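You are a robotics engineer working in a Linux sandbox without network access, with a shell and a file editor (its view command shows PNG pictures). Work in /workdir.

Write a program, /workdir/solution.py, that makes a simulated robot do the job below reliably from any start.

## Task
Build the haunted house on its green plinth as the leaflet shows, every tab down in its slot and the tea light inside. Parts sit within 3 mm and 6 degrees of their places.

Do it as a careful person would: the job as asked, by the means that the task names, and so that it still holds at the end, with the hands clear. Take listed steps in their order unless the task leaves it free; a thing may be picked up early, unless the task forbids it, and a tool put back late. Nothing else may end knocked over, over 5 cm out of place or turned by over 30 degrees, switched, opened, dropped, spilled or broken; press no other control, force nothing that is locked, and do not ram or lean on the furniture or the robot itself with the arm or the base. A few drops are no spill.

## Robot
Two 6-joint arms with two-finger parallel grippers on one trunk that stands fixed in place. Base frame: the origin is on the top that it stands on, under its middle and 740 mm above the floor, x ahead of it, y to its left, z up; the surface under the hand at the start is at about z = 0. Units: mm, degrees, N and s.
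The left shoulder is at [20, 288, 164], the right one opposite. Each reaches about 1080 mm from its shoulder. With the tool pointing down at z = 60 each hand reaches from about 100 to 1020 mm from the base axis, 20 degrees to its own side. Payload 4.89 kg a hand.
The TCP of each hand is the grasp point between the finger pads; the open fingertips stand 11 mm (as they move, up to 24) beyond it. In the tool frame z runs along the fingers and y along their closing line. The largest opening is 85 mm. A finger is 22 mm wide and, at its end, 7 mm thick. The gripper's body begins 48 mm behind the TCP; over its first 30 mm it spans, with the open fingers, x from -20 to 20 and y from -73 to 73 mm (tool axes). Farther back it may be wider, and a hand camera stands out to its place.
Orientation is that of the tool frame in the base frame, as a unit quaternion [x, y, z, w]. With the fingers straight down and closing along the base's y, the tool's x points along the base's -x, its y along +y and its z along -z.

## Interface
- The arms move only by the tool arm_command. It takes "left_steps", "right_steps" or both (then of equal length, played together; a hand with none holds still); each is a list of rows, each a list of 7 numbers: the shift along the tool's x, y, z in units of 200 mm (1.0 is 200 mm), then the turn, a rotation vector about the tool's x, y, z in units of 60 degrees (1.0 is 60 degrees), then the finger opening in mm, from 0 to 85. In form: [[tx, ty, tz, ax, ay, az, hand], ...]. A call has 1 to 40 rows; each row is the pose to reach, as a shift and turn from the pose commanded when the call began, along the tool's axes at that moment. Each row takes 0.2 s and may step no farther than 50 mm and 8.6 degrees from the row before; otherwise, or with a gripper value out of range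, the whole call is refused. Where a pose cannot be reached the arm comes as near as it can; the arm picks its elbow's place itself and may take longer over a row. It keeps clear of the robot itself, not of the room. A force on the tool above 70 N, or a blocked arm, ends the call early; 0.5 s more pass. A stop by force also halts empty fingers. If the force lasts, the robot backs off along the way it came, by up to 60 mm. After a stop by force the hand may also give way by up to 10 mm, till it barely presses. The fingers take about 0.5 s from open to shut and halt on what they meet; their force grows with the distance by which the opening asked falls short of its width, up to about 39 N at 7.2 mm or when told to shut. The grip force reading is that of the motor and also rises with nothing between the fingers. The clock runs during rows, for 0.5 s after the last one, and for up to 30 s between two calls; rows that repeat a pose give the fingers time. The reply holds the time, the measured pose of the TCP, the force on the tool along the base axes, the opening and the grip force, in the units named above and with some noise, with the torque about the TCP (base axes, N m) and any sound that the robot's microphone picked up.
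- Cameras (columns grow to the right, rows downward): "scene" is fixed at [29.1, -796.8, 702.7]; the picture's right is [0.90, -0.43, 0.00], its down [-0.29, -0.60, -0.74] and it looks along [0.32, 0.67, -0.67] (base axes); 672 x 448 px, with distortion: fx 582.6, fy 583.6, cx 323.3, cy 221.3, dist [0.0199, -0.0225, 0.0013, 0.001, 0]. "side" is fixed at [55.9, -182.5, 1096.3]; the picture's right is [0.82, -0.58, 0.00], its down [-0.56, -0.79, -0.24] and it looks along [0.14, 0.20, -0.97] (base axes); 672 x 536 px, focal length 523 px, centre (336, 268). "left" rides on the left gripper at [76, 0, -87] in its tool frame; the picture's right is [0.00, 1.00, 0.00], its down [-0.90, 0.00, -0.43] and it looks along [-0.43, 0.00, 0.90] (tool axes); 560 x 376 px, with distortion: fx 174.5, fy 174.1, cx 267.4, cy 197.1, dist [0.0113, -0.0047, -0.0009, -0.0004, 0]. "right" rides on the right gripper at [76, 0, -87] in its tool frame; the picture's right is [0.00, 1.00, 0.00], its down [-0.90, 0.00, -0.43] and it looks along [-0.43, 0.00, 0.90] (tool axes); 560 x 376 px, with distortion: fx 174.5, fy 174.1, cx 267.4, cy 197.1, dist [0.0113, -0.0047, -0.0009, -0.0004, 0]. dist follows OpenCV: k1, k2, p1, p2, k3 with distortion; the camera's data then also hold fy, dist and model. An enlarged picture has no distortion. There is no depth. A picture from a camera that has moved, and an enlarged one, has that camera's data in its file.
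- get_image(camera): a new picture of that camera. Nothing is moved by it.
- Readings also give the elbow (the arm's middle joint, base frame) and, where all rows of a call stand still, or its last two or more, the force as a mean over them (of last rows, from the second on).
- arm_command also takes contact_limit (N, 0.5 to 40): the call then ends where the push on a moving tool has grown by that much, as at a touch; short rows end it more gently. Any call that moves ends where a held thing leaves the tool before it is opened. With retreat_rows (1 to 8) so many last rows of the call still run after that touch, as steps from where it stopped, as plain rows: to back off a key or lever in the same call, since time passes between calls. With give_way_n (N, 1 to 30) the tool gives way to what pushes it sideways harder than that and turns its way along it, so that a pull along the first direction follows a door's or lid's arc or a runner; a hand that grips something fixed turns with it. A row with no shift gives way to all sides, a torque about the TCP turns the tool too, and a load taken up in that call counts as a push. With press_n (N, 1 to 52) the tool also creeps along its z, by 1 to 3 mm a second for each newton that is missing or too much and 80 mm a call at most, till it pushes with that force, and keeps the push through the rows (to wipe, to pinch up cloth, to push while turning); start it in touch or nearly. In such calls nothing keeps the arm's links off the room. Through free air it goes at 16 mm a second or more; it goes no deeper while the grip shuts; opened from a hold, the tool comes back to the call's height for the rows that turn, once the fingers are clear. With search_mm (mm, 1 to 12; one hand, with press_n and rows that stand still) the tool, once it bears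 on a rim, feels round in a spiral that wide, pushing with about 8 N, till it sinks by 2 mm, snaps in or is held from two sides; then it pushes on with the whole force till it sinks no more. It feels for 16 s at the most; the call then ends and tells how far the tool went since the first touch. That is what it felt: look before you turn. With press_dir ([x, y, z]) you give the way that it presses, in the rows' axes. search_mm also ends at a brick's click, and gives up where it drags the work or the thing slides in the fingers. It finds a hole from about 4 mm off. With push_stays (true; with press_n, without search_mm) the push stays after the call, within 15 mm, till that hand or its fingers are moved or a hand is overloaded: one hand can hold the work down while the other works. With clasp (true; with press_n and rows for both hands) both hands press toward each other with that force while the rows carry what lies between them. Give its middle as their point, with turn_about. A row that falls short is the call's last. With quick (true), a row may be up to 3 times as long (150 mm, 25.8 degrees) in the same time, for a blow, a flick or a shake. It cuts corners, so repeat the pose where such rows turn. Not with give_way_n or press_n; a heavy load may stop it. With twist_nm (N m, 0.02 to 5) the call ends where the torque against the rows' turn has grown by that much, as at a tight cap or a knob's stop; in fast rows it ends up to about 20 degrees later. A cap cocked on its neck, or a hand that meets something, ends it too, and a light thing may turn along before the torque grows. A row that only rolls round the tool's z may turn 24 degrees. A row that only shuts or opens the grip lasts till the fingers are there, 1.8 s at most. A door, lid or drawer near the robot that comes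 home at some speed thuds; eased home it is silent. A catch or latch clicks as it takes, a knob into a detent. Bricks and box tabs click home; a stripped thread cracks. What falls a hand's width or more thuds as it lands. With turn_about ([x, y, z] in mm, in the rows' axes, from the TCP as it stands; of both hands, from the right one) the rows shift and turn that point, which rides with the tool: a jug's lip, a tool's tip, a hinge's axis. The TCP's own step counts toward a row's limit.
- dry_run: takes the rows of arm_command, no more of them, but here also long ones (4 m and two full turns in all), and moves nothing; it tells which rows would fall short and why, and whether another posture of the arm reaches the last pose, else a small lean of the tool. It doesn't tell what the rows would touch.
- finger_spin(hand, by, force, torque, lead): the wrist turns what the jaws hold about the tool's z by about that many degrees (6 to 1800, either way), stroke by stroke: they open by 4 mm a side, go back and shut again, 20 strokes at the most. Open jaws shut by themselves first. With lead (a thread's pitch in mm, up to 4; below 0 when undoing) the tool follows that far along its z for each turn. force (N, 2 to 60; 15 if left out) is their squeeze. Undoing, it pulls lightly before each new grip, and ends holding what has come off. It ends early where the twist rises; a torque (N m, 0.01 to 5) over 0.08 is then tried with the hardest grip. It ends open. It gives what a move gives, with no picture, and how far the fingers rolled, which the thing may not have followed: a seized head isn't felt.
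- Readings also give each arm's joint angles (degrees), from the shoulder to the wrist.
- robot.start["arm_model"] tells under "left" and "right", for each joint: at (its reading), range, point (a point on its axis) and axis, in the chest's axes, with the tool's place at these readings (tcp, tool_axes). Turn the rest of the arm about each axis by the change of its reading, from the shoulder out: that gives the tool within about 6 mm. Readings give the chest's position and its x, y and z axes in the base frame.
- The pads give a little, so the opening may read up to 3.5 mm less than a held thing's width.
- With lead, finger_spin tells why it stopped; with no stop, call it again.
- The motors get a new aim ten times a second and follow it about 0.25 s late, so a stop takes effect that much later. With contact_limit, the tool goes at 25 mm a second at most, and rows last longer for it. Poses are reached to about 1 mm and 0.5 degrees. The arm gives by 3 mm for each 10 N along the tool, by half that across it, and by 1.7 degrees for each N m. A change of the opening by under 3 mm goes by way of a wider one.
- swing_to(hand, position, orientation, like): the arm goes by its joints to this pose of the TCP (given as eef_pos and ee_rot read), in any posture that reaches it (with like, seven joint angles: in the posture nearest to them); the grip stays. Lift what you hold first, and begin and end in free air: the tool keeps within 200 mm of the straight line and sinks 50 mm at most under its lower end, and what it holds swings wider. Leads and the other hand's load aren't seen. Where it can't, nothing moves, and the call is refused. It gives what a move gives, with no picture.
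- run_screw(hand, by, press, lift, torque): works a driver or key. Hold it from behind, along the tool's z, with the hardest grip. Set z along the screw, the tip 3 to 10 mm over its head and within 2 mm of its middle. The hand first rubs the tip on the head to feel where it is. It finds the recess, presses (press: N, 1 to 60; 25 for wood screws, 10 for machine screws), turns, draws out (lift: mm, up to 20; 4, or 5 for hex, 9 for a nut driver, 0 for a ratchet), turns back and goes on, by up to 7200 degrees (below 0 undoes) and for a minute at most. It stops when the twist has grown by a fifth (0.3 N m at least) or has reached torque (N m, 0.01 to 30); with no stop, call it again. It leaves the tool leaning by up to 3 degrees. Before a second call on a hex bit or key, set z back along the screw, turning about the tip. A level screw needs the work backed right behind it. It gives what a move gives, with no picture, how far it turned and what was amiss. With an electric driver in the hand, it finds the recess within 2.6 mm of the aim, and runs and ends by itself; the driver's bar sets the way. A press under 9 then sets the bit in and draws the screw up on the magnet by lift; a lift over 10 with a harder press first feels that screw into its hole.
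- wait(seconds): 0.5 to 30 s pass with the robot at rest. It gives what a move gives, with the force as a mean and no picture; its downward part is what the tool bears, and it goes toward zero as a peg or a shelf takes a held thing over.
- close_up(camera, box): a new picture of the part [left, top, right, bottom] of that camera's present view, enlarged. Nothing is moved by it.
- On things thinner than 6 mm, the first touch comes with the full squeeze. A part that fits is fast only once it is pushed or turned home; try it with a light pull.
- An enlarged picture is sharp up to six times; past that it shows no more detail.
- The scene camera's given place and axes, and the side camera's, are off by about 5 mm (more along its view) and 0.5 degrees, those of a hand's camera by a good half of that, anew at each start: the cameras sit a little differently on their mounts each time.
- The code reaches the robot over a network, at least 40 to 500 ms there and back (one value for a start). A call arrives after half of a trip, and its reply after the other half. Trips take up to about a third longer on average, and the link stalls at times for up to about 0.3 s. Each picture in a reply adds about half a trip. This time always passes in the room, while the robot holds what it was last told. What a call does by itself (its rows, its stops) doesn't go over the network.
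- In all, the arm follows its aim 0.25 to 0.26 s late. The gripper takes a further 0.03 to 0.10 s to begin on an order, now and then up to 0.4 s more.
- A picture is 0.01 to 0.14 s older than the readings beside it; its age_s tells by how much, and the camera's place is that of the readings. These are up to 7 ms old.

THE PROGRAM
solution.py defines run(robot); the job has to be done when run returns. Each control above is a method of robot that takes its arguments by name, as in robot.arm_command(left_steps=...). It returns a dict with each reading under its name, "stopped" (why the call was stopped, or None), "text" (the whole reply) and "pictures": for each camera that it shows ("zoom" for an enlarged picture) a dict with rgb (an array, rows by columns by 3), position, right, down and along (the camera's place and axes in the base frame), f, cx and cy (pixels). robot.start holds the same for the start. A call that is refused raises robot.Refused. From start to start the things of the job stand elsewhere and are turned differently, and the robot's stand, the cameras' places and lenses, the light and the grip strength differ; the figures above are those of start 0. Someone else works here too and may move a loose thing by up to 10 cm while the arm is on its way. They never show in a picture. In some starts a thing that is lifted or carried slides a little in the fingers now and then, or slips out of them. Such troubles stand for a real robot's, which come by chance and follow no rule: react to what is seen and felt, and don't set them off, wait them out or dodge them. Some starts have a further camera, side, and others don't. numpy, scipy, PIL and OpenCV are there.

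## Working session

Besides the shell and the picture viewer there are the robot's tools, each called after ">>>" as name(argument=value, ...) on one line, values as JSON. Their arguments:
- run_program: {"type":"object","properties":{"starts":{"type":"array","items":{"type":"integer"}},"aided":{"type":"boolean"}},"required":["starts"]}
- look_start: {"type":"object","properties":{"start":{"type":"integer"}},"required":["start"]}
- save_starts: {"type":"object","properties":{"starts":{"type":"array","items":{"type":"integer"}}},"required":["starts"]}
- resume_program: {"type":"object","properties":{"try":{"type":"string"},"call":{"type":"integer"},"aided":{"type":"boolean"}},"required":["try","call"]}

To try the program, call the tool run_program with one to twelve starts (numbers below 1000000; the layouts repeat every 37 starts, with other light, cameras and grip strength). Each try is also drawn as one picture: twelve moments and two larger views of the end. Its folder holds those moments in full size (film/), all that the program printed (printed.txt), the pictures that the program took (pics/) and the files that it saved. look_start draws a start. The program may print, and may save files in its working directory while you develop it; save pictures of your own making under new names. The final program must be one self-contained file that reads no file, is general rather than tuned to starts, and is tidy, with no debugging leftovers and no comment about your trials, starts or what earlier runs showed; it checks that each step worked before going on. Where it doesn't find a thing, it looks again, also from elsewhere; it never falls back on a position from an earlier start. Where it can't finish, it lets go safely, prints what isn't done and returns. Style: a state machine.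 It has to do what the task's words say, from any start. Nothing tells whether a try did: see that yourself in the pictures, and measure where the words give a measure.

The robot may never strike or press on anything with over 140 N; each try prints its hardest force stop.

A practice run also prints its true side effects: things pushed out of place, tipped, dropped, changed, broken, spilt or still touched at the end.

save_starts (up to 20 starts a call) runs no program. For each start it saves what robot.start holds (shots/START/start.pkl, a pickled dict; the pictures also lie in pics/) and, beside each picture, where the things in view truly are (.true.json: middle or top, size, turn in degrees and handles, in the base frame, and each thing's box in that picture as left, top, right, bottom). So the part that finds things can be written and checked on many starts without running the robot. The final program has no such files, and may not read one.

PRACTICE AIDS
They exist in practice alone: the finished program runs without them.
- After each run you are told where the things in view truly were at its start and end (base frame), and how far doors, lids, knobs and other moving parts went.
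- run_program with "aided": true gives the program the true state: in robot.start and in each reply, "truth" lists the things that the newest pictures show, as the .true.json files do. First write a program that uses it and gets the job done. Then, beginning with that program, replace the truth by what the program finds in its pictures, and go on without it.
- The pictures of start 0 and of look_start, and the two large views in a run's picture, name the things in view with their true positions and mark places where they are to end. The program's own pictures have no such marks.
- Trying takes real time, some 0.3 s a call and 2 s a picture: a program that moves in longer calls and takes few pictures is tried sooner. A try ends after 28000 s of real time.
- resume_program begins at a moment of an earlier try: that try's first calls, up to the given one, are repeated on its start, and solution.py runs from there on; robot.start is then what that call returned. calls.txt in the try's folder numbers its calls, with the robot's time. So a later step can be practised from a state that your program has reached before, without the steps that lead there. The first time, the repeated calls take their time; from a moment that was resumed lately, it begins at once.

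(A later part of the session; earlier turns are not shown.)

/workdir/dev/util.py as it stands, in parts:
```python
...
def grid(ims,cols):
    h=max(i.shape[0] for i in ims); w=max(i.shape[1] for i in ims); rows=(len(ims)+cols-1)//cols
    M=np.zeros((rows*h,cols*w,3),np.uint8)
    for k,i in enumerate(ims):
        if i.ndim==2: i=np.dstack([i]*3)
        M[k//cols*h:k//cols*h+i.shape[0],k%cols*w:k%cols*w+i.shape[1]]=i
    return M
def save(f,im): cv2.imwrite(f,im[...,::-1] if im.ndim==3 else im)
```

```bash
cd /workdir; cut -c1-200 runs/006_start3/printed.txt | head -130
```

```text
left to [380. 200. 300.] got [381.0, 197.9, 302.1] [0.0, 1.0, 0.0, 0.0] F [-0.2, -0.1, 0.2] op 85.4 None [14.6, -17.1, 0.0, 110.9, 93.8, 90.0, 14.7] 2.2 []
left to [389. -37. 200.] got [386.5, -37.2, 198.0] [-0.001, 1.0, 0.0, 0.0] F [-0.6, -0.6, -0.5] op 85.4 None [40.7, 10.8, 0.0, 100.3, 111.1, 90.0, 40.7] 4.6 []
left to [ 349.  -106.3  150. ] got [347.3, -106.4, 149.8] [0.501, 0.866, -0.001, 0.0] F [0.4, -0.2, 0.8] op 85.4 None [48.4, 18.3, 0.0, 98.3, 116.7, 89.9, -11.7] 7.7 []
left to [ 269.  -106.3  200. ] got [269.7, -104.4, 202.0] [0.866, 0.501, 0.0, 0.001] F [-0.7, -0.8, -0.3] op 85.4 None [54.5, 10.9, 0.0, 99.6, 110.7, 90.0, -65.4] 10.6 []
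left to [229. -37. 170.] got [228.5, -35.5, 170.6] [1.0, 0.0, -0.001, 0.0] F [0.0, 0.0, 0.8] op 85.4 None [53.6, 2.2, 0.0, 114.5, 116.7, 89.9, -126.3] 13.6 []
left to [309. -67. 220.] got [309.6, -66.1, 219.8] [0.701, 0.701, -0.093, 0.093] F [0.6, -0.7, 0.2] op 85.4 None [43.6, 1.8, 0.0, 111.2, 123.6, 79.1, -45.4] 17.4 []
left to [309. -67. 220.] got [309.5, -66.9, 219.5] [0.176, 0.984, 0.001, 0.001] F [-0.1, 0.1, -0.4] op 85.4 None [48.7, 7.9, 0.0, 100.4, 108.4, 90.1, 28.5] 20.5 []
left to [365.6  19.6 170. ] got [363.8, 19.1, 170.1] [-0.384, 0.924, 0.0, -0.001] F [-0.3, 0.2, -0.3] op 85.4 None [37.3, 4.6, 0.0, 112.0, 116.6, 89.9, 82.5] 23.5 []
left to [380. 300. 300.] got [378.4, 302.3, 297.7] [0.001, 1.0, 0.0, -0.001] F [0.0, -0.1, 0.3] op 85.4 None [-3.0, -25.0, 0.0, 116.3, 91.2, 90.0, -3.1] 26.3 []
right to [ 380. -200.  300.] got [379.8, -201.5, 299.7] [-0.001, 1.0, -0.002, 0.001] F [-0.2, -0.5, 0.0] op 85.2 None [14.2, -17.5, 0.0, 111.5, 94.1, 90.2, 14.1] 28.5 []
right to [389. -37. 200.] got [388.1, -34.9, 200.3] [0.0, 1.0, 0.001, -0.001] F [-0.8, 0.8, 0.2] op 85.2 None [34.1, 3.2, 0.0, 108.6, 111.8, 89.9, 34.1] 30.7 []
right to [349.   32.3 150. ] got [348.2, 33.3, 149.8] [-0.498, 0.867, 0.002, -0.001] F [0.4, -0.3, 0.2] op 85.2 None [43.0, 10.5, 0.0, 108.5, 118.9, 89.8, -16.7] 33.8 []
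right to [269.   32.3 200. ] got [269.1, 32.9, 200.1] [0.866, -0.501, 0.001, 0.0] F [-0.3, 0.1, 0.4] op 85.2 None [49.7, 2.3, 0.0, 109.7, 112.0, 90.1, -70.2] 36.8 []
right to [229. -37. 170.] got [228.3, -35.7, 170.6] [1.0, -0.002, -0.001, -0.002] F [0.1, 0.4, -0.1] op 85.2 None [47.6, -7.4, 0.0, 123.6, 116.3, 89.8, -132.2] 39.7 []
right to [309.  -7. 220.] got [309.2, -6.9, 220.2] [-0.7, 0.702, 0.091, 0.092] F [-0.8, 0.2, -0.3] op 85.2 None [36.5, -7.2, 0.0, 119.3, 121.1, 78.1, -52.4] 43.5 []
right to [309.  -7. 220.] got [310.1, -7.3, 220.5] [-0.173, 0.985, 0.001, -0.001] F [-0.7, -0.4, -0.2] op 85.2 None [42.6, -1.0, 0.0, 109.8, 108.8, 89.9, 22.7] 46.6 []
right to [365.6 -93.6 170. ] got [366.6, -93.2, 170.7] [0.384, 0.924, 0.001, 0.0] F [-0.9, 0.2, -0.2] op 85.2 None [29.4, -3.1, 0.0, 119.8, 116.8, 90.0, 74.5] 49.6 []
right to [ 380. -300.  300.] got [380.1, -299.5, 299.2] [0.002, 1.0, 0.002, 0.0] F [0.3, 0.5, 0.6] op 85.2 None [-2.6, -24.7, 0.0, 116.0, 91.3, 89.8, -2.4] 52.1 []
right to [ 330. -200.  330.] got [330.7, -199.4, 331.0] [-0.683, 0.683, 0.184, 0.182] F [0.1, 0.2, 0.3] op 85.2 None [-7.5, -33.5, 0.0, 119.1, 81.2, 60.3, -98.6] 55.8 []
right to [330.  -61.9 310.8] got [329.8, -63.5, 310.4] [-0.58, 0.583, 0.402, 0.403] F [0.4, 0.1, 1.0] op 85.2 None [-0.9, -27.8, 0.0, 138.8, 109.0, 20.6, -92.0] 58.0 []
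left to [310. 350. 230.] got [310.0, 349.6, 227.9] [0.707, 0.707, 0.001, 0.001] F [0.4, 0.3, 0.5] op 30.1 None [-15.4, -39.3, 0.0, 132.7, 93.4, 90.0, -105.4] 61.6 []
left to [310. 350. 171.] got [310.0, 349.8, 169.7] [0.707, 0.707, 0.001, 0.001] F [0.4, 1.5, -0.7] op 30.1 None [-15.4, -37.7, 0.0, 140.7, 103.1, 90.0, -105.4] 63.4 []
left to [310. 350. 121.] got [310.4, 350.6, 120.7] [0.707, 0.707, 0.0, 0.0] F [0.2, 0.1, 0.6] op 30.1 None [-15.6, -34.2, 0.0, 147.1, 113.0, 90.0, -105.6] 66.7 []
left to [310. 350. 121.] got [310.4, 350.6, 120.7] [0.707, 0.707, 0.001, 0.001] F [0.5, 0.0, -0.2] op 4.8 None [-15.6, -34.2, 0.0, 147.1, 113.0, 90.0, -105.6] 67.9 []
back gable grip 4.8 34.6 [0.0, -0.01, -0.03]
left to [310. 350. 151.] got [310.4, 349.8, 151.0] [0.707, 0.707, 0.0, 0.0] F [0.4, -0.1, 0.1] op 4.8 None [-15.4, -36.5, 0.0, 143.2, 106.7, 90.0, -105.4] 69.7 []
left to [310. 350. 250.] got [308.5, 346.0, 248.2] [0.707, 0.707, 0.0, 0.0] F [1.2, -0.1, -1.3] op 4.8 None [-14.6, -39.5, 0.0, 129.8, 90.3, 90.0, -104.6] 71.5 []
left to [330.  60. 250.] got [332.8, 58.7, 247.4] [0.002, 1.0, -0.001, 0.0] F [0.9, -0.4, -0.4] op 4.8 None [35.7, -6.4, 0.0, 110.7, 104.3, 89.9, 35.5] 75.3 []
left to [330.  60. 250.] got [329.4, 59.8, 249.3] [0.707, 0.708, 0.001, 0.002] F [-0.6, -0.1, -0.1] op 4.8 None [35.9, -7.0, 0.0, 111.0, 104.3, 90.1, -54.0] 79.0 []
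left to [330.  60. 250.] got [329.9, 60.6, 249.1] [1.0, 0.0, -0.001, 0.002] F [0.3, -0.7, 0.0] op 4.8 None [35.6, -7.0, 0.0, 110.9, 104.0, 89.8, -144.3] 82.6 []
left to [310. 350. 250.] got [310.2, 349.2, 250.7] [0.708, 0.707, -0.002, -0.001] F [1.4, 0.0, 0.0] op 4.8 None [-15.3, -39.1, 0.0, 129.2, 89.9, 89.9, -105.4] 86.4 []
left to [310. 350. 141.] got [307.0, 351.4, 142.3] [0.708, 0.707, -0.002, -0.001] F [0.0, 1.1, -0.3] op 4.8 None [-16.1, -36.7, 0.0, 144.5, 107.7, 89.9, -106.2] 88.2 []
left to [310. 350. 121.] got [307.0, 351.4, 133.8] [0.708, 0.707, -0.002, -0.001] F [0.8, -0.2, 1.7] op 4.8 stopped in row 1 (left hand): the force on the tool changed by as much as was asked; the com
left to [310. 350. 121.] got [306.9, 351.4, 133.7] [0.708, 0.707, -0.002, -0.001] F [0.8, 1.1, 0.0] op 30.1 None [-16.0, -36.0, 0.0, 145.7, 109.4, 90.0, -106.2] 90.5 []
left to [310. 350. 250.] got [311.8, 351.3, 259.1] [0.708, 0.706, -0.001, 0.001] F [-0.3, -0.4, -0.2] op 30.1 None [-15.7, -39.1, 0.0, 128.0, 88.9, 89.9, -105.8] 92.3 []
left to [310. 230. 230.] got [313.0, 228.7, 240.8] [0.708, 0.706, -0.001, 0.001] F [1.4, -1.5, 0.3] op 30.1 None [12.1, -28.2, 0.0, 126.4, 98.3, 89.9, -78.0] 94.1 []
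left to [310. 230. 171.] got [311.3, 229.9, 183.4] [0.708, 0.706, -0.001, 0.001] F [0.1, -0.8, 0.2] op 30.1 None [11.9, -26.3, 0.0, 134.1, 107.8, 90.0, -78.2] 95.7 []
left to [310. 230. 121.] got [309.0, 230.8, 131.5] [0.708, 0.706, -0.001, 0.001] F [-0.4, 0.1, -0.8] op 30.1 None [11.8, -22.8, 0.0, 140.5, 117.7, 90.0, -78.3] 99.2 []
left to [310. 230. 121.] got [309.1, 230.7, 131.6] [0.708, 0.706, 0.0, 0.001] F [0.6, -0.4, 0.2] op 4.8 None [11.8, -22.8, 0.0, 140.5, 117.8, 90.0, -78.3] 100.2 []
door gable grip 4.8 35.0 [0.0, -0.08, -0.02]
left to [310. 230. 151.] got [308.6, 230.2, 162.0] [0.708, 0.706, -0.001, 0.001] F [0.1, -0.8, -0.9] op 4.8 None [12.0, -25.4, 0.0, 136.9, 111.6, 90.0, -78.1] 102.0 []
left to [310. 230. 250.] got [309.2, 231.5, 261.6] [0.708, 0.706, -0.001, 0.001] F [-0.3, -0.4, -0.4] op 4.8 None [11.7, -29.4, 0.0, 123.9, 94.5, 90.0, -78.4] 103.8 []
left to [330.  60. 250.] got [329.7, 58.0, 262.3] [0.001, 1.0, 0.001, -0.001] F [0.5, 0.0, -0.5] op 4.8 None [36.1, -7.0, 0.0, 109.0, 101.8, 90.0, 35.9] 107.5 []
left to [330.  60. 250.] got [329.6, 61.0, 262.1] [0.708, 0.706, 0.001, -0.001] F [1.2, 0.0, 0.7] op 4.8 None [35.8, -7.3, 0.0, 109.3, 101.9, 90.1, -54.3] 111.3 []
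left to [330.  60. 250.] got [329.6, 59.8, 261.2] [1.0, 0.002, 0.001, -0.002] F [0.4, -0.3, -0.5] op 4.8 None [36.0, -7.2, 0.0, 109.3, 102.1, 90.2, -143.8] 114.9 []
left to [310. 230. 250.] got [311.7, 231.0, 261.0] [0.709, 0.705, 0.001, 0.0] F [0.0, 0.2, 0.0] op 4.8 None [11.7, -29.0, 0.0, 123.8, 94.9, 90.1, -78.6] 118.7 []
left to [310. 230. 141.] got [310.8, 232.3, 152.4] [0.709, 0.705, 0.001, 0.001] F [-0.4, 0.5, -0.8] op 4.8 None [11.6, -24.6, 0.0, 138.1, 113.6, 90.1, -78.7] 120.5 []
left to [310. 230. 121.] got [311.6, 231.3, 147.3] [0.709, 0.705, 0.001, 0.0] F [-0.3, 0.3, 0.4] op 4.8 stopped in row 1 (left hand): the force on the tool changed by as much as was asked; the command
left to [310. 230. 121.] got [311.5, 232.3, 147.3] [0.709, 0.705, 0.001, 0.0] F [-0.3, -0.3, 0.0] op 30.0 None [11.5, -24.0, 0.0, 138.6, 114.7, 90.1, -78.8] 122.8 []
left to [310. 230. 250.] got [310.9, 232.8, 278.0] [0.709, 0.705, 0.001, 0.0] F [0.4, -0.3, 0.1] op 30.0 None [11.4, -29.5, 0.0, 121.6, 92.2, 90.1, -78.9] 124.5 []
left to [236. 350. 230.] got [236.7, 351.5, 259.0] [0.709, 0.705, 0.001, 0.0] F [-0.3, 0.4, 0.4] op 30.0 None [-23.9, -54.9, 0.0, 131.3, 76.5, 90.0, -114.2] 126.5 []
left to [236. 350. 124.] got [238.3, 352.0, 156.3] [0.709, 0.705, 0.0, 0.0] F [-0.5, 0.5, 0.8] op 30.0 None [-23.7, -56.9, 0.0, 146.6, 89.7, 90.0, -114.0] 127.8 []
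left to [236. 350.  74.] got [238.3, 351.8, 155.3] [0.709, 0.705, 0.001, 0.0] F [-0.7, 0.4, -0.8] op 30.0 None [-23.6, -57.0, 0.0, 146.8, 89.9, 90.0, -114.0] 128.7 []
left to [236. 350.  74.] got [238.3, 351.8, 155.3] [0.709, 0.705, 0.001, 0.0] F [-0.4, -0.4, -0.2] op 0.3 None [-23.6, -57.0, 0.0, 146.8, 89.9, 90.0, -114.0] 129.7 []
side wall grip 0.3 31.0 [0.02, 0.05, 0.02]
left to [236. 350. 104.] got [236.6, 351.5, 184.8] [0.709, 0.705, 0.001, 0.0] F [-0.4, 0.0, 0.1] op 0.3 None [-23.7, -57.2, 0.0, 142.5, 85.4, 90.0, -114.0] 131.5 []
left to [236. 350. 250.] got [235.3, 350.4, 329.3] [0.709, 0.705, 0.001, 0.0] F [-0.5, -0.9, -0.4] op 0.3 None [-23.5, -51.5, 0.0, 120.2, 68.8, 90.0, -113.8] 133.5 []
left to [330.  60. 250.] got [327.8, 59.5, 330.1] [0.001, 1.0, -0.002, 0.001] F [-0.8, 1.0, 0.4] op 0.3 None [36.0, -8.7, 0.0, 100.4, 91.9, 89.9, 35.9] 137.2 []
left to [330.  60. 250.] got [329.5, 60.0, 332.1] [0.707, 0.707, -0.002, -0.001] F [0.0, 0.3, 0.3] op 0.3 None [35.8, -8.5, 0.0, 99.9, 91.4, 89.9, -54.2] 141.0 []
left to [330.  60. 250.] got [330.1, 59.5, 332.2] [1.0, -0.002, -0.001, -0.002] F [0.1, -0.8, 0.1] op 0.3 None [35.9, -8.2, 0.0, 99.7, 91.3, 90.1, -144.3] 144.6 []
left to [236. 350. 250.] got [233.8, 351.4, 331.9] [0.708, 0.706, -0.001, 0.001] F [0.1, -1.1, 0.2] op 0.3 None [-24.5, -51.7, 0.0, 119.7, 67.9, 89.9, -114.7] 148.3 []
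left to [236. 350.  94.] got [234.8, 353.7, 174.8] [0.708, 0.706, -0.001, 0.001] F [0.9, -0.3, -0.1] op 0.3 None [-25.2, -58.1, 0.0, 143.9, 85.7, 89.9, -115.4] 150.3 []
left to [236. 350.  74.] got [234.7, 352.8, 156.2] [0.708, 0.706, -0.001, 0.001] F [0.1, -1.3, 0.4] op 0.3 None [-24.8, -58.2, 0.0, 146.7, 88.4, 89.9, -115.0] 152.3 []
left to [236. 350.  74.] got [235.1, 353.0, 156.1] [0.708, 0.706, -0.002, 0.001] F [1.4, 0.0, 0.3] op 30.1 None [-24.9, -58.1, 0.0, 146.6, 88.4, 89.9, -115.1] 153.4 []
left to [236. 350. 250.] got [236.8, 353.6, 332.0] [0.708, 0.706, -0.001, 0.001] F [-0.2, -0.6, 0.3] op 30.1 None [-24.9, -51.3, 0.0, 119.7, 68.3, 89.9, -115.1] 155.4 []
right to [ 330. -250.  330.] got [330.2, -250.4, 330.9] [-0.706, 0.708, -0.001, 0.0] F [0.3, 0.1, -0.5] op 85.2 None [7.3, -28.3, 0.0, 113.2, 85.1, 90.1, -82.5] 158.4 []
left to [330. 200. 330.] got [327.6, 199.8, 410.8] [0.685, 0.682, -0.182, 0.183] F [0.1, 0.2, 0.3] op 30.1 None [-7.6, -32.0, 0.0, 106.6, 70.2, 60.4, -99.0] 160.6 []
left to [330.   61.9 310.8] got [328.9, 63.6, 394.5] [0.583, 0.579, -0.403, 0.403] F [-0.1, 0.2, -0.2] op 30.1 None [-0.9, -31.5, 0.0, 127.6, 93.2, 20.5, -93.3] 162.8 []
right to [ 310. -365.  230.] got [308.5, -365.2, 231.8] [-0.706, 0.708, -0.001, 0.0] F [0.4, -0.9, -0.1] op 30.3 None [-19.3, -40.5, 0.0, 132.5, 92.1, 90.1, -109.1] 164.8 []
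right to [ 310. -365.  144.] got [312.0, -368.3, 144.8] [-0.706, 0.708, -0.001, 0.0] F [-0.1, -0.2, -0.1] op 30.3 None [-19.7, -36.8, 0.0, 144.2, 107.6, 90.1, -109.6] 166.4 []
right to [ 310. -365.   94.] got [311.4, -368.5, 95.6] [-0.706, 0.708, -0.001, 0.0] F [-0.8, 1.0, -0.4] op 30.3 None [-19.8, -32.2, 0.0, 150.5, 118.5, 90.1, -109.6] 169.8 []
right to [ 310. -365.   94.] got [311.4, -368.5, 95.6] [-0.706, 0.708, -0.001, 0.0] F [0.4, -0.4, -0.5] op 5.2 None [-19.8, -32.2, 0.0, 150.5, 118.5, 90.0, -109.6] 170.8 []
bare tree grip 5.2 35.7 [-0.02, -0.01, -0.01]
right to [ 310. -365.  124.] got [308.7, -368.3, 125.9] [-0.706, 0.708, 0.0, -0.003] F [-0.8, 0.2, 0.0] op 5.2 None [-19.9, -35.9, 0.0, 146.9, 110.9, 90.2, -109.7] 172.6 []
right to [ 310. -365.  250.] got [309.0, -368.5, 252.8] [-0.706, 0.708, 0.0, -0.003] F [0.5, -0.5, 0.0] op 5.2 None [-19.9, -40.3, 0.0, 129.3, 88.9, 90.2, -109.7] 174.4 []
right to [330. -60. 250.] got [331.3, -64.2, 249.5] [0.002, 1.0, 0.0, -0.002] F [-0.6, -0.3, 0.7] op 5.2 None [35.2, -7.2, 0.0, 111.1, 103.7, 89.9, 35.4] 178.2 []
right to [330. -60. 250.] got [330.4, -62.1, 249.6] [-0.707, 0.708, 0.0, -0.001] F [0.0, 0.3, 0.4] op 5.2 None [35.6, -7.0, 0.0, 110.8, 103.7, 90.0, -54.3] 182.0 []
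right to [330. -60. 250.] got [329.9, -61.4, 249.9] [1.0, -0.003, 0.001, 0.003] F [0.6, -0.4, 0.2] op 5.2 None [35.8, -7.0, 0.0, 110.8, 103.8, 90.3, -143.8] 185.6 []
right to [ 310. -365.  250.] got [309.5, -366.8, 248.1] [-0.707, 0.708, 0.001, -0.003] F [0.1, -0.6, -0.2] op 5.2 None [-19.3, -40.0, 0.0, 129.8, 89.6, 90.3, -109.2] 189.4 []
right to [ 310. -365.  114.] got [311.0, -364.6, 115.6] [-0.707, 0.708, 0.001, -0.002] F [-0.4, 0.0, 0.9] op 5.2 None [-18.7, -34.1, 0.0, 147.9, 113.7, 90.2, -108.6] 191.4 []
right to [ 310. -365.   94.] got [310.9, -364.6, 108.3] [-0.707, 0.708, 0.001, -0.002] F [-0.5, -0.3, 1.5] op 5.2 stopped in row 1 (right hand): the force on the tool changed by as much as was asked; 
right to [ 310. -365.   94.] got [310.9, -364.6, 108.2] [-0.707, 0.708, 0.001, -0.002] F [0.9, -0.2, -0.9] op 30.0 None [-18.8, -33.3, 0.0, 148.7, 115.2, 90.2, -108.7] 193.6 []
right to [ 310. -365.  250.] got [310.0, -365.6, 263.0] [-0.707, 0.708, 0.001, -0.002] F [1.0, 0.4, 0.2] op 30.0 None [-19.1, -39.9, 0.0, 127.7, 87.6, 90.2, -109.0] 195.6 []
right to [ 310. -448.  230.] got [307.4, -450.5, 243.7] [-0.707, 0.708, 0.001, -0.002] F [0.8, 0.3, -0.3] op 30.0 None [-39.3, -41.4, 0.0, 131.0, 89.5, 90.2, -129.2] 197.2 []
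right to [ 310. -448.  119.] got [307.9, -448.1, 132.1] [-0.707, 0.708, 0.001, -0.002] F [0.1, -0.5, 0.5] op 30.0 None [-38.7, -37.7, 0.0, 146.5, 108.7, 90.2, -128.6] 199.0 []
right to [ 310. -448.   69.] got [307.5, -448.0, 82.7] [-0.707, 0.708, 0.001, -0.002] F [-0.5, 1.1, -1.2] op 30.0 None [-38.8, -32.4, 0.0, 152.7, 120.3, 90.2, -128.7] 202.4 []
right to [ 310. -448.   69.] got [307.5, -448.0, 82.7] [-0.707, 0.708, 0.001, -0.002] F [-0.1, 0.1, 1.6] op 5.2 None [-38.8, -32.4, 0.0, 152.7, 120.3, 90.2, -128.7] 203.4 []
ghost figure grip 5.2 35.3 [0.0, -0.03, 0.03]
right to [ 310. -448.   99.] got [309.1, -449.7, 113.3] [-0.707, 0.708, 0.001, -0.002] F [0.7, -0.5, 0.3] op 5.2 None [-38.8, -35.6, 0.0, 148.8, 113.1, 90.2, -128.8] 205.2 []
right to [ 310. -448.  250.] got [310.1, -450.3, 264.3] [-0.707, 0.708, 0.001, -0.002] F [-0.6, -0.6, 0.0] op 5.2 None [-38.8, -40.7, 0.0, 127.7, 87.0, 90.2, -128.7] 207.2 []
right to [330. -60. 250.] got [330.4, -59.9, 263.6] [0.001, 1.0, -0.002, -0.002] F [-0.5, 0.5, -0.2] op 5.2 None [35.8, -7.1, 0.0, 108.8, 101.4, 90.0, 35.9] 211.0 []
right to [330. -60. 250.] got [329.5, -61.9, 262.2] [-0.706, 0.708, -0.002, -0.001] F [-0.4, -0.2, -0.9] op 5.2 None [35.8, -7.5, 0.0, 109.4, 101.8, 90.2, -54.0] 214.7 []
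right to [330. -60. 250.] got [329.5, -61.4, 261.8] [1.0, -0.002, 0.001, 0.002] F [-0.1, 0.6, -0.4] op 5.2 None [35.8, -7.4, 0.0, 109.4, 101.9, 90.2, -144.0] 218.3 []
right to [ 310. -448.  250.] got [307.1, -448.6, 262.9] [-0.706, 0.708, -0.001, -0.001] F [-0.4, 0.2, -0.2] op 4.9 None [-39.2, -41.6, 0.0, 128.3, 86.7, 90.0, -129.0] 222.1 []
right to [ 310. -448.   89.] got [307.6, -447.7, 104.4] [-0.706, 0.708, -0.001, -0.001] F [-0.6, 0.5, -0.6] op 4.9 None [-38.9, -35.4, 0.0, 150.2, 114.8, 90.0, -128.7] 224.1 []
right to [ 310. -448.   69.] got [308.4, -449.0, 85.2] [-0.706, 0.708, 0.0, 0.0] F [0.5, 0.5, 1.1] op 4.9 stopped in row 3 (right hand): the force on the tool changed by as much as was asked; the comm
right to [ 310. -448.   69.] got [308.4, -449.0, 85.2] [-0.706, 0.708, 0.0, 0.0] F [-0.5, -0.7, 0.0] op 30.1 None [-39.1, -32.6, 0.0, 152.4, 119.9, 90.0, -128.9] 226.8 []
right to [ 310. -448.  250.] got [308.0, -447.5, 264.1] [-0.706, 0.708, 0.0, 0.0] F [0.1, -0.1, 0.5] op 30.1 None [-38.8, -41.4, 0.0, 128.0, 86.7, 90.0, -128.7] 229.0 []
right to [ 236. -450.  230.] got [234.5, -451.6, 245.9] [-0.706, 0.708, -0.001, -0.001] F [0.4, -0.1, 0.0] op 30.1 None [-59.4, -58.5, 0.0, 133.4, 75.0, 90.0, -149.2] 230.6 []
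right to [ 236. -450.  101.] got [233.5, -448.6, 161.7] [-0.706, 0.708, 0.0, 0.0] F [0.3, 0.2, -0.7] op 30.1 None [-59.1, -62.3, 0.0, 146.1, 83.9, 90.0, -148.9] 231.8 []
right to [ 236. -450.   51.] got [233.5, -448.6, 161.7] [-0.706, 0.708, -0.001, -0.001] F [0.3, 0.4, 0.3] op 30.1 None [-59.1, -62.3, 0.0, 146.1, 83.9, 90.0, -148.9] 232.8 []
right to [ 236. -450.   51.] got [233.5, -448.6, 161.7] [-0.706, 0.708, 0.0, 0.0] F [-0.1, -0.1, -0.2] op 0.0 None [-59.1, -62.3, 0.0, 146.1, 83.9, 90.0, -148.9] 234.2 []
gravestone grip 0.0 30.2 [-0.01, -0.01, -0.01]
right to [ 236. -450.   81.] got [233.0, -449.3, 195.0] [-0.706, 0.708, 0.0, 0.0] F [0.3, -0.2, -0.1] op 0.0 None [-59.3, -61.3, 0.0, 141.2, 80.0, 90.0, -149.2] 236.0 []
right to [ 236. -450.  250.] got [233.2, -448.8, 363.8] [-0.706, 0.708, 0.0, 0.0] F [-0.4, 0.4, 0.3] op 0.0 None [-59.2, -52.0, 0.0, 114.6, 62.7, 90.0, -149.0] 238.0 []
right to [330. -60. 250.] got [324.8, -60.8, 364.3] [0.003, 1.0, -0.001, -0.001] F [0.2, -1.6, 0.9] op 0.0 None [36.1, -8.8, 0.0, 95.5, 86.5, 90.0, 36.4] 241.8 []
right to [330. -60. 250.] got [328.1, -59.4, 363.6] [-0.706, 0.708, 0.0, -0.001] F [0.5, 0.5, 0.9] op 0.0 None [36.0, -8.4, 0.0, 95.3, 86.8, 90.0, -53.8] 245.5 []
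right to [330. -60. 250.] got [327.7, -60.5, 363.3] [1.0, -0.004, 0.0, 0.002] F [0.3, -0.5, -0.2] op 0.0 None [36.0, -8.5, 0.0, 95.4, 86.8, 90.1, -143.6] 249.1 []
right to [ 236. -450.  250.] got [231.1, -450.7, 363.7] [-0.706, 0.708, 0.0, 0.001] F [-0.7, -0.2, 0.8] op 0.0 None [-60.8, -52.4, 0.0, 114.7, 62.2, 89.9, -150.8] 252.8 []
right to [ 236. -450.   71.] got [232.4, -449.2, 185.2] [-0.706, 0.708, 0.0, 0.001] F [-0.4, 0.2, 0.6] op 0.0 None [-59.9, -62.0, 0.0, 142.6, 80.7, 89.9, -149.9] 254.8 []
right to [ 236. -450.   51.] got [233.7, -449.2, 165.0] [-0.706, 0.708, 0.0, 0.001] F [-0.3, -0.4, 0.0] op 0.0 None [-59.2, -62.0, 0.0, 145.6, 83.6, 89.9, -149.2] 256.9 []
right to [ 236. -450.   51.] got [233.7, -449.2, 165.0] [-0.706, 0.708, 0.0, 0.001] F [0.4, -0.7, -0.4] op 30.0 None [-59.2, -62.0, 0.0, 145.6, 83.6, 89.9, -149.2] 258.3 []
right to [ 236. -450.  250.] got [234.4, -451.4, 362.1] [-0.706, 0.708, 0.0, 0.001] F [0.7, -0.5, -0.4] op 30.0 None [-59.5, -51.8, 0.0, 114.9, 63.1, 89.9, -149.4] 260.5 []
right to [ 236. -368.  230.] got [234.8, -369.6, 344.7] [-0.706, 0.708, 0.0, 0.001] F [0.4, 1.1, 0.4] op 30.0 None [-31.6, -52.0, 0.0, 117.8, 65.8, 89.9, -121.5] 262.1 []
right to [ 236. -368.   91.] got [230.9, -367.6, 204.2] [-0.706, 0.708, 0.0, 0.001] F [-0.1, -0.1, -0.1] op 30.0 None [-31.7, -60.0, 0.0, 139.8, 79.8, 89.9, -121.6] 264.2 []
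right to [ 236. -368.   41.] got [232.1, -367.7, 185.0] [-0.706, 0.708, 0.0, 0.001] F [0.0, 0.1, 0.3] op 30.0 None [-31.5, -60.3, 0.0, 142.6, 82.3, 89.9, -121.5] 265.8 []
right to [ 236. -368.   41.] got [232.1, -367.7, 184.9] [-0.706, 0.708, 0.0, 0.001] F [-0.4, 0.4, -0.7] op 0.1 None [-31.5, -60.4, 0.0, 142.6, 82.3, 89.9, -121.5] 266.8 []
picket fence grip 0.1 30.9 [0.0, -0.01, 0.0]
right to [ 236. -368.   71.] got [232.5, -367.5, 214.3] [-0.706, 0.708, 0.0, 0.001] F [0.1, 0.7, 0.2] op 0.1 None [-31.3, -59.1, 0.0, 138.2, 79.1, 89.9, -121.2] 268.6 []
right to [ 236. -368.  250.] got [233.7, -368.2, 394.8] [-0.706, 0.708, 0.0, 0.001] F [0.3, -0.4, -0.4] op 0.1 None [-31.2, -48.8, 0.0, 109.3, 60.6, 89.9, -121.1] 270.6 []
right to [330. -60. 250.] got [327.7, -58.6, 393.1] [0.002, 1.0, 0.002, -0.001] F [-0.2, 1.0, 0.1] op 0.1 None [36.0, -8.1, 0.0, 90.8, 82.7, 89.8, 36.2] 274.4 []
right to [330. -60. 250.] got [328.1, -60.4, 393.3] [-0.706, 0.708, 0.001, 0.001] F [0.1, -0.3, -0.3] op 0.1 None [35.8, -8.3, 0.0, 90.8, 82.6, 89.8, -54.0] 278.1 []
right to [330. -60. 250.] got [328.2, -60.1, 393.3] [1.0, -0.003, -0.002, 0.001] F [-0.3, -0.1, 0.4] op 0.1 None [35.9, -8.1, 0.0, 90.6, 82.3, 90.0, -143.7] 281.7 []
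right to [ 236. -368.  250.] got [234.0, -365.7, 395.1] [-0.707, 0.708, -0.002, -0.001] F [0.8, 0.1, 0.2] op 0.1 None [-29.8, -48.6, 0.0, 109.3, 60.9, 90.1, -119.7] 285.5 []
right to [ 236. -368.   61.] got [233.8, -367.9, 206.3] [-0.707, 0.708, -0.001, -0.001] F [0.4, 0.5, 0.3] op 0.1 None [-30.8, -58.9, 0.0, 139.4, 80.5, 90.1, -120.7] 287.7 []
right to [ 236. -368.   41.] got [233.8, -368.1, 185.2] [-0.707, 0.708, -0.001, -0.001] F [-1.3, -0.9, 0.5] op 0.1 None [-30.8, -59.6, 0.0, 142.6, 83.0, 90.1, -120.7] 289.7 []
right to [ 236. -368.   41.] got [233.8, -368.0, 185.2] [-0.706, 0.708, 0.0, -0.001] F [0.5, -0.1, 0.4] op 30.2 None [-30.8, -59.6, 0.0, 142.6, 83.0, 90.1, -120.7] 290.7 []
right to [ 236. -368.  250.] got [232.6, -368.7, 394.0] [-0.706, 0.708, 0.0, -0.001] F [-0.2, -0.5, 0.4] op 30.2 None [-31.3, -48.9, 0.0, 109.5, 60.5, 90.1, -121.2] 292.9 []
right to [ 273. -245.  230.] got [271.6, -245.4, 373.0] [0.0, 1.0, -0.002, -0.003] F [-0.5, 0.0, -0.5] op 30.2 None [10.4, -34.1, 0.0, 109.4, 74.9, 90.1, 10.4] 296.5 []
right to [ 273. -245.  144.] got [270.8, -243.7, 288.2] [0.0, 1.0, -0.002, -0.003] F [0.0, 0.1, 0.2] op 30.2 None [10.8, -36.0, 0.0, 122.6, 86.3, 90.1, 10.9] 298.1 []
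```

View /workdir/runs/006_start3/film.png

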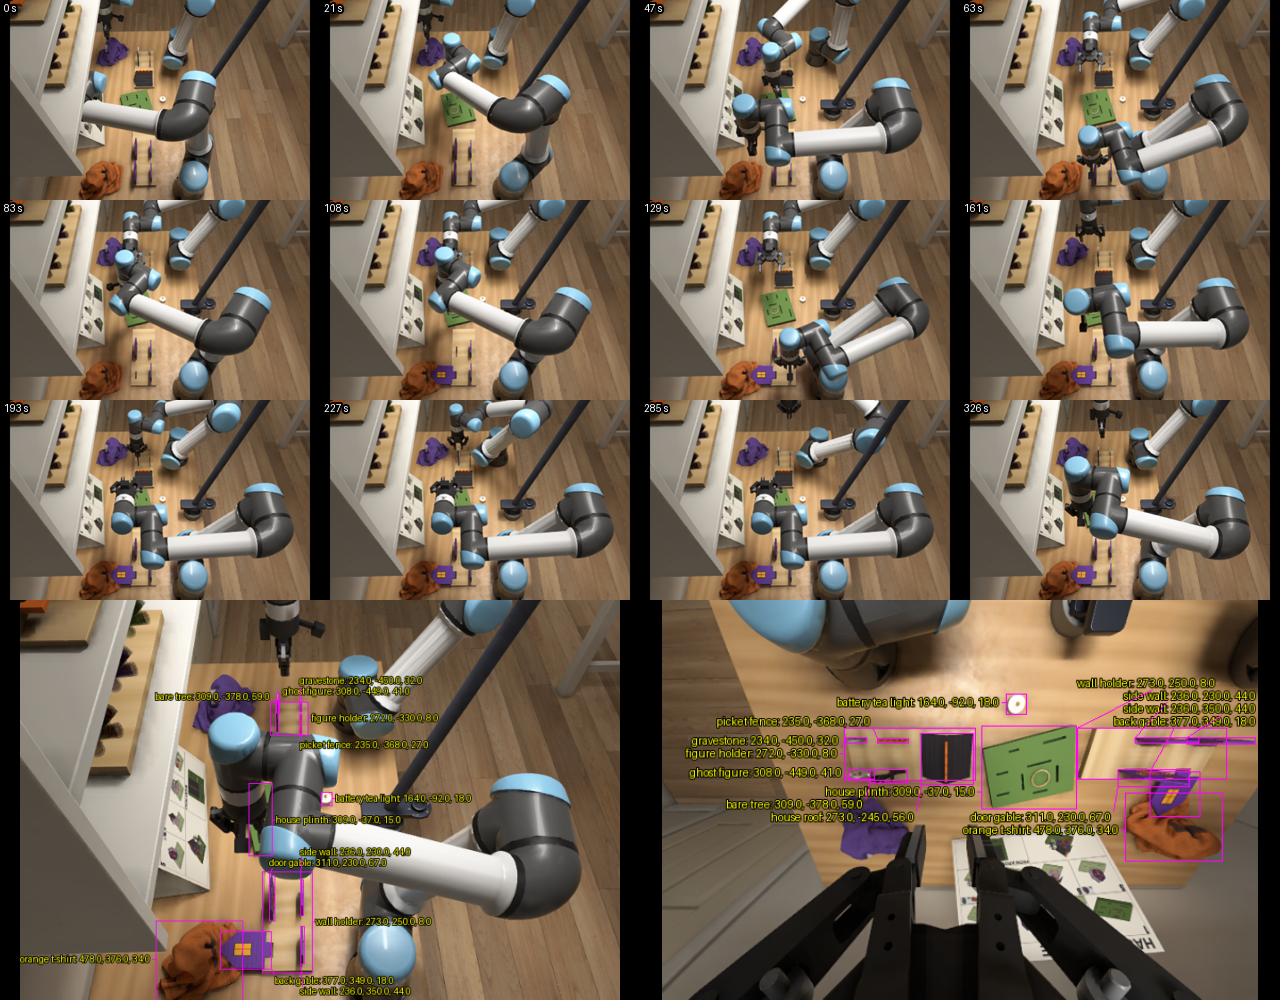

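```bash
cd /workdir; grep stopped runs/006_start3/printed.txt | head -1 | cut -c100-; ls runs/006_start3; python3 - <<'E'
import sys; sys.path.insert(0,'dev')
from util import *
log=pickle.load(open('runs/006_start3/cal.pkl','rb'))
print(log[0][1].keys())
ims=[l[2]['rgb'] for l in log[12:] if l[0] in('back gable','door gable','bare tree','ghost figure')]+[log[0][2]['rgb']]
save('/tmp/m.png',grid(ims,3))
print(log[12][3])
E
```

```text
] op 4.8 stopped in row 1 (left hand): the force on the tool changed by as much as was asked; the commanded pose now lies on the row's line, as far along as the tool got [-16.1, -36.0, 0.0, 145.6, 109.4, 90.0, -106.2] 89.5 []
cal.pkl
calls.txt
film
film.png
pics
printed.txt
solution.py
dict_keys(['stopped', 'text', 'time_s', 'left_eef_pos', 'left_ee_rot', 'left_ft_force', 'left_mean force', 'left_moment', 'left_opening', 'left_grasp_force', 'left_joint angles', 'left_elbow', 'right_eef_pos', 'right_ee_rot', 'right_ft_force', 'right_mean force', 'right_moment', 'right_opening', 'right_grasp_force', 'right_joint angles', 'right_elbow', "left joints allow a turn about the tool's z of", 'chest position', 'chest axes'])
[{'name': 'house plinth', 'centre': [309.0, -37.0, 15.0], 'size': [210.0, 160.0, 29.0], 'yaw': -76.0, 'tilt': 0, 'foot_top_z': [0.0, 29.0]}, {'name': 'back gable', 'centre': [333.0, 59.0, 194.0], 'size': [90.0, 5.0, 128.0], 'yaw': 0.0, 'tilt': 0, 'foot_top_z': [130.0, 258.0]}, {'name': 'side wall', 'centre': [236.0, 350.0, 44.0], 'size': [68.0, 5.0, 81.0], 'yaw': -90.0, 'tilt': 0, 'foot_top_z': [3.0, 84.0]}, {'name': 'door gable', 'centre': [310.0, 230.0, 67.0], 'size': [90.0, 5.0, 128.0], 'yaw': -90.0, 'tilt': 0, 'foot_top_z': [3.0, 131.0]}, {'name': 'bare tree', 'centre': [310.0, -365.0, 54.0], 'size': [56.0, 5.0, 101.0], 'yaw':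 -90.0, 'tilt': 0, 'foot_top_z': [3.0, 104.0]}, {'name': 'ghost figure', 'centre': [310.0, -448.0, 41.0], 'size': [53.0, 5.0, 76.0], 'yaw': -90.0, 'tilt': 0, 'foot_top_z': [3.0, 79.0]}, {'name': 'gravestone', 'centre': [236.0, -450.0, 32.0], 'size': [34.0, 5.0, 58.0], 'yaw': -90.0, 'tilt': 0, 'foot_top_z': [3.0, 61.0]}, {'name': 'picket fence', 'centre': [236.0, -368.0, 27.0], 'size': [66.0, 5.0, 48.0], 'yaw': -90.0, 'tilt': 0, 'foot_top_z': [3.0, 51.0]}, {'name': 'side wall', 'centre': [236.0, 230.0, 44.0], 'size': [68.0, 5.0, 81.0], 'yaw': -90.0, 'tilt': 0, 'foot_top_z': [3.0, 84.0]}, {'name': 'battery tea light', 'centre': [164.0, -92.0, 18.0], 'size': [37.0, 37.0, 36.0], 'yaw': 12.0, 'tilt': 0, 'foot_top_z': [0.0, 36.0]}, {'name': 'house roof', 'centre': [273.0, -245.0, 56.0], 'size': [123.0, 104.0, 81.0], 'yaw': -90.0, 'tilt': 0, 'foot_top_z': [16.0, 97.0]}, {'name': 'wall holder', 'centre': [273.0, 250.0, 8.0], 'size': [300.0, 120.0, 16.0], 'yaw': -90.0, 'tilt': 0, 'foot_top_z': [0.0, 16.0]}, {'name': 'haunted house leaflet', 'centre': [599.0, -10.0, 133.0], 'size': [420.0, 193.0, 265.0], 'yaw': -83.0, 'tilt': 0, 'foot_top_z': [0.0, 265.0]}, {'name': 'figure holder', 'centre': [273.0, -330.0, 8.0], 'size': [300.0, 120.0, 16.0], 'yaw': -90.0, 'tilt': 0, 'foot_top_z': [0.0, 16.0]}, {'name': 'orange t-shirt', 'centre': [478.0, 375.0, 36.0], 'corners': [[375.0, 314.0, 6.0], [460.0, 279.0, 11.0], [583.0, 427.0, 5.0], [506.0, 466.0, 13.0]], 'top_z': 125.0, 'own_corners': [[477.0, 296.0, 2.0], [467.0, 368.0, 2.0], [570.0, 422.0, 1.0], [395.0, 320.0, 1.0]], 'lies_open': 0.2, 'neck': [491.0, 457.0, 5.0]}]
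```

View /tmp/m.png

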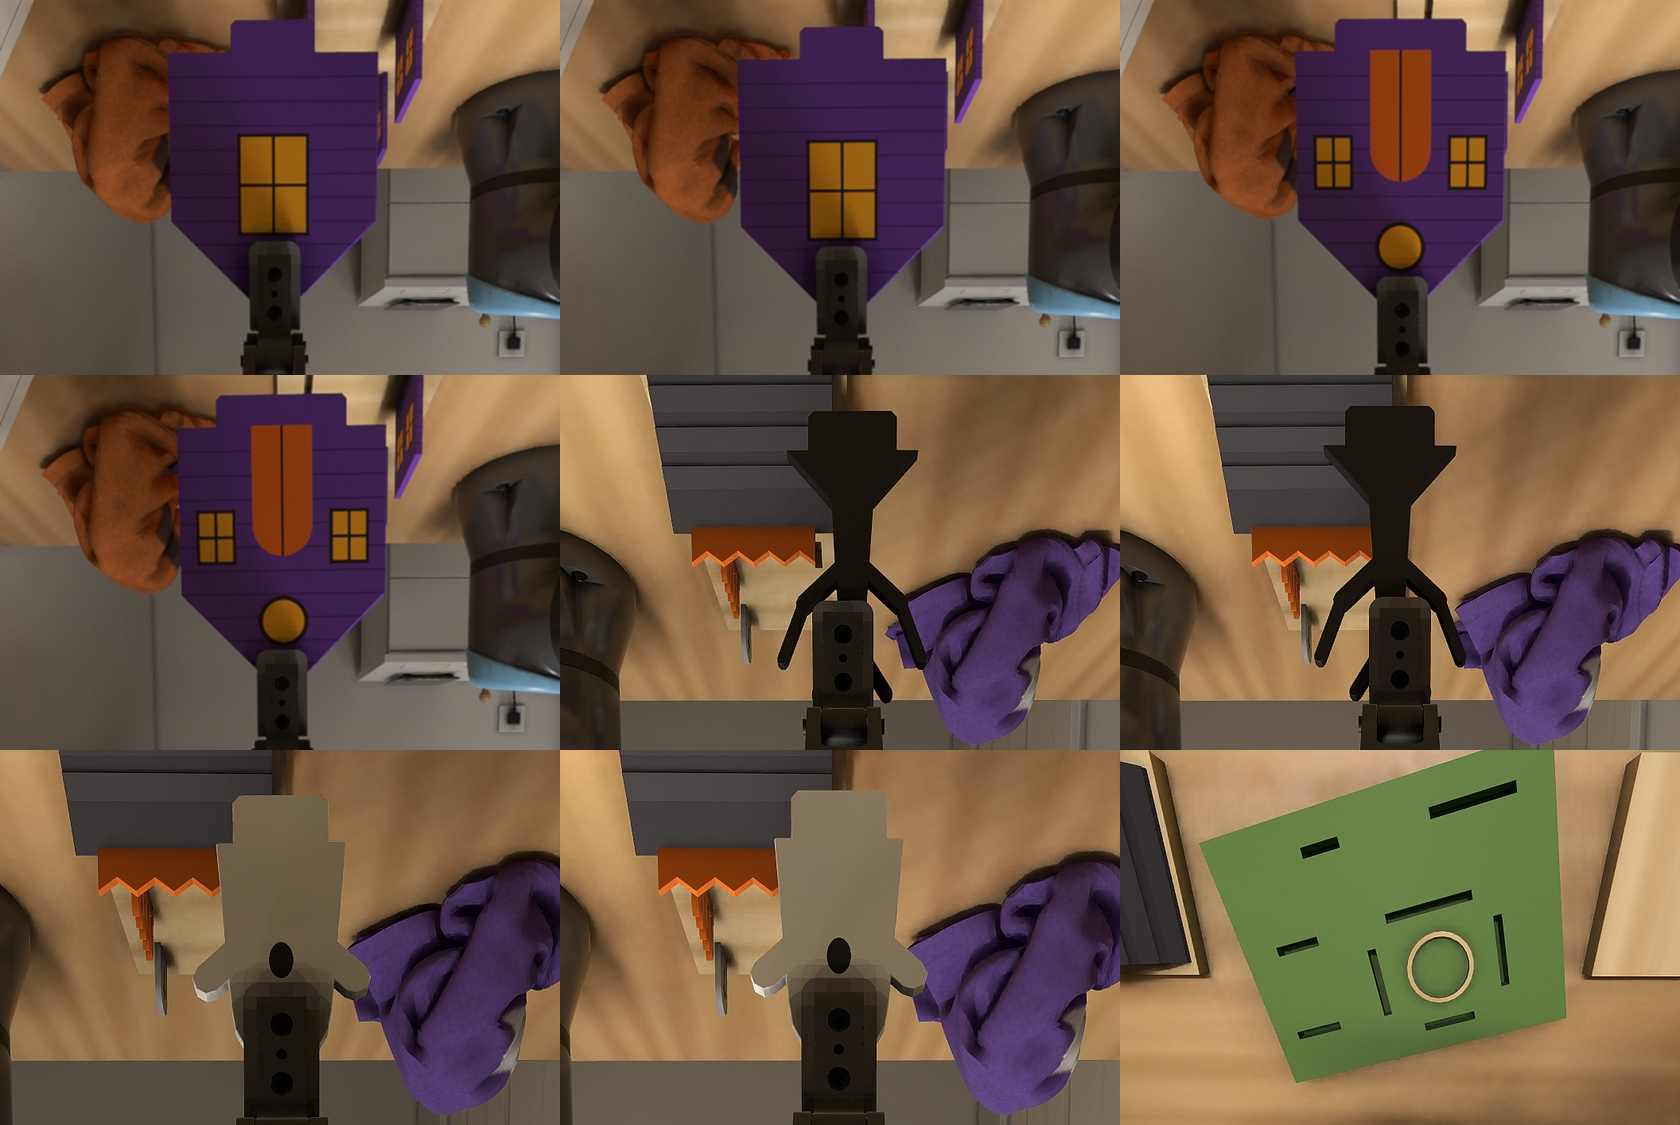

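```bash
cd /workdir; cat > dev/base.py <<'E'
import numpy as np, cv2, pickle, json
from scipy.spatial.transform import Rotation as Rot, Slerp
np.set_printoptions(precision=2,suppress=True)
def tool_down(yaw, pitch=0.0):
    R0 = np.diag([-1., 1., -1.])
    return Rot.from_euler('z', yaw, degrees=True).as_matrix() @ Rot.from_euler('y', -pitch, degrees=True).as_matrix() @ R0

class Arm:
    def __init__(s, robot, name):
        s.robot, s.name = robot, name
        s.upd(robot.start); s.g = 85.
    def upd(s,r):
        s.p = np.array(r[s.name+'_eef_pos'], float)
        s.R = Rot.from_quat(r[s.name+'_ee_rot']).as_matrix(); s.r=r
    def rows(s,p,R,g,step=45.,astep=8.):
        d = s.R.T @ (p - s.p)
        rv = Rot.from_matrix(s.R.T @ R).as_rotvec(degrees=True)
        n = max(1, int(np.ceil(max(np.linalg.norm(d)/step, np.linalg.norm(rv)/astep))))
        return [[float(v) for v in [*(d*k/n/200), *(rv*k/n/60), g]] for k in range(1, n+1)]
    def move(s, p=None, R=None, g=None, step=45., astep=8., hold=0, **kw):
        p = s.p if p is None else np.array(p, float)
        R = s.R if R is None else R
        g = s.g if g is None else g
        rows=s.rows(p,R,g,step,astep)
        rows += [rows[-1]]*hold
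        r = s.robot.arm_command(**{s.name+'_steps': rows}, **kw)
        s.upd(r); s.g = g
        print(s.name, 'to', np.round(p,1), 'err', s.p-p, Rot.from_matrix(s.R@R.T).as_rotvec(degrees=True), 'F', r[s.name+'_ft_force'], 'op', r[s.name+'_opening'], r['stopped'], r['time_s'])
        return r
    def dry(s,p,R,step=45.,astep=8.):
        r=s.robot.dry_run(**{s.name+'_steps': s.rows(np.array(p,float),R,s.g,step,astep)})
        return r
def project(c, P):
    P = np.atleast_2d(P) - c['position']
    x, y, z = P @ c['right'], P @ c['down'], P @ c['along']
    return np.c_[c['cx'] + c['f']*x/z, c['cy'] + c.get('fy', c['f'])*y/z]
def handcam(r, name):
    p = np.array(r[name+'_eef_pos']); R = Rot.from_quat(r[name+'_ee_rot']).as_matrix()
    return dict(position=p+R@[76,0,-87], right=R@[0,1,0], down=R@[-.9028,0,-.4302], along=R@[-.4302,0,.9028], f=174.5, cx=267.4, cy=197.1)
def zoom(robot, name, c, P, rad):
    u = project(c, P)[0]; d = (np.array(P)-c['position'])@c['along']
    h = min(188,max(rad*c['f']/d, 31)); w = h*560/376
    l = np.clip(u[0]-w,0,560-2*w); t=np.clip(u[1]-h,0,376-2*h)
    return robot.close_up(camera=name, box=[int(l),int(t),int(l+2*w),int(t+2*h)])
def campose(pos, yaw, tilt):
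    R = tool_down(yaw, tilt-25.48)
    return np.array(pos,float)-R@[76,0,-87], R
E
cat > dev/e4.py <<'E'
def run(robot):
    L, R = Arm(robot,'left'), Arm(robot,'right')
    for tgt,yaw in (([330,60,250],0),([310,350,200],-90),([300,-20,120],-130)):
        for k in range(5): L.move(tgt,tool_down(yaw))
        r=robot.wait(seconds=2); print(r['left_eef_pos'], np.array(tgt))
    L.move([300,-20,100],tool_down(-130),step=5)
    L.move([300,-20,80],tool_down(-130),step=2)
    L.move([300,-20,100],tool_down(-130),step=20)
    L.move([300,-20,80],tool_down(-130),contact_limit=5)
    L.move([300,-20,250],tool_down(-130))
    L.move([236,350,250],tool_down(-90),30)
    r=L.dry([236,350,80],tool_down(-90),10); print({k:v for k,v in r.items()})
    r=L.dry([236,350,80],tool_down(90),10); print(r['text'])
    R.move([236,-368,250],tool_down(90),30)
    r=R.dry([236,-368,50],tool_down(90),10); print(r['text'])
    r=R.dry([236,-450,50],tool_down(90),10); print(r['text'])
    r=R.dry([236,350,80],tool_down(90)); print(r['text'])
    r=L.dry([161,364,20],tool_down(-90),20); print(r['text'])
E
cat dev/base.py dev/e4.py > solution.py
```

```text
(no output)
```

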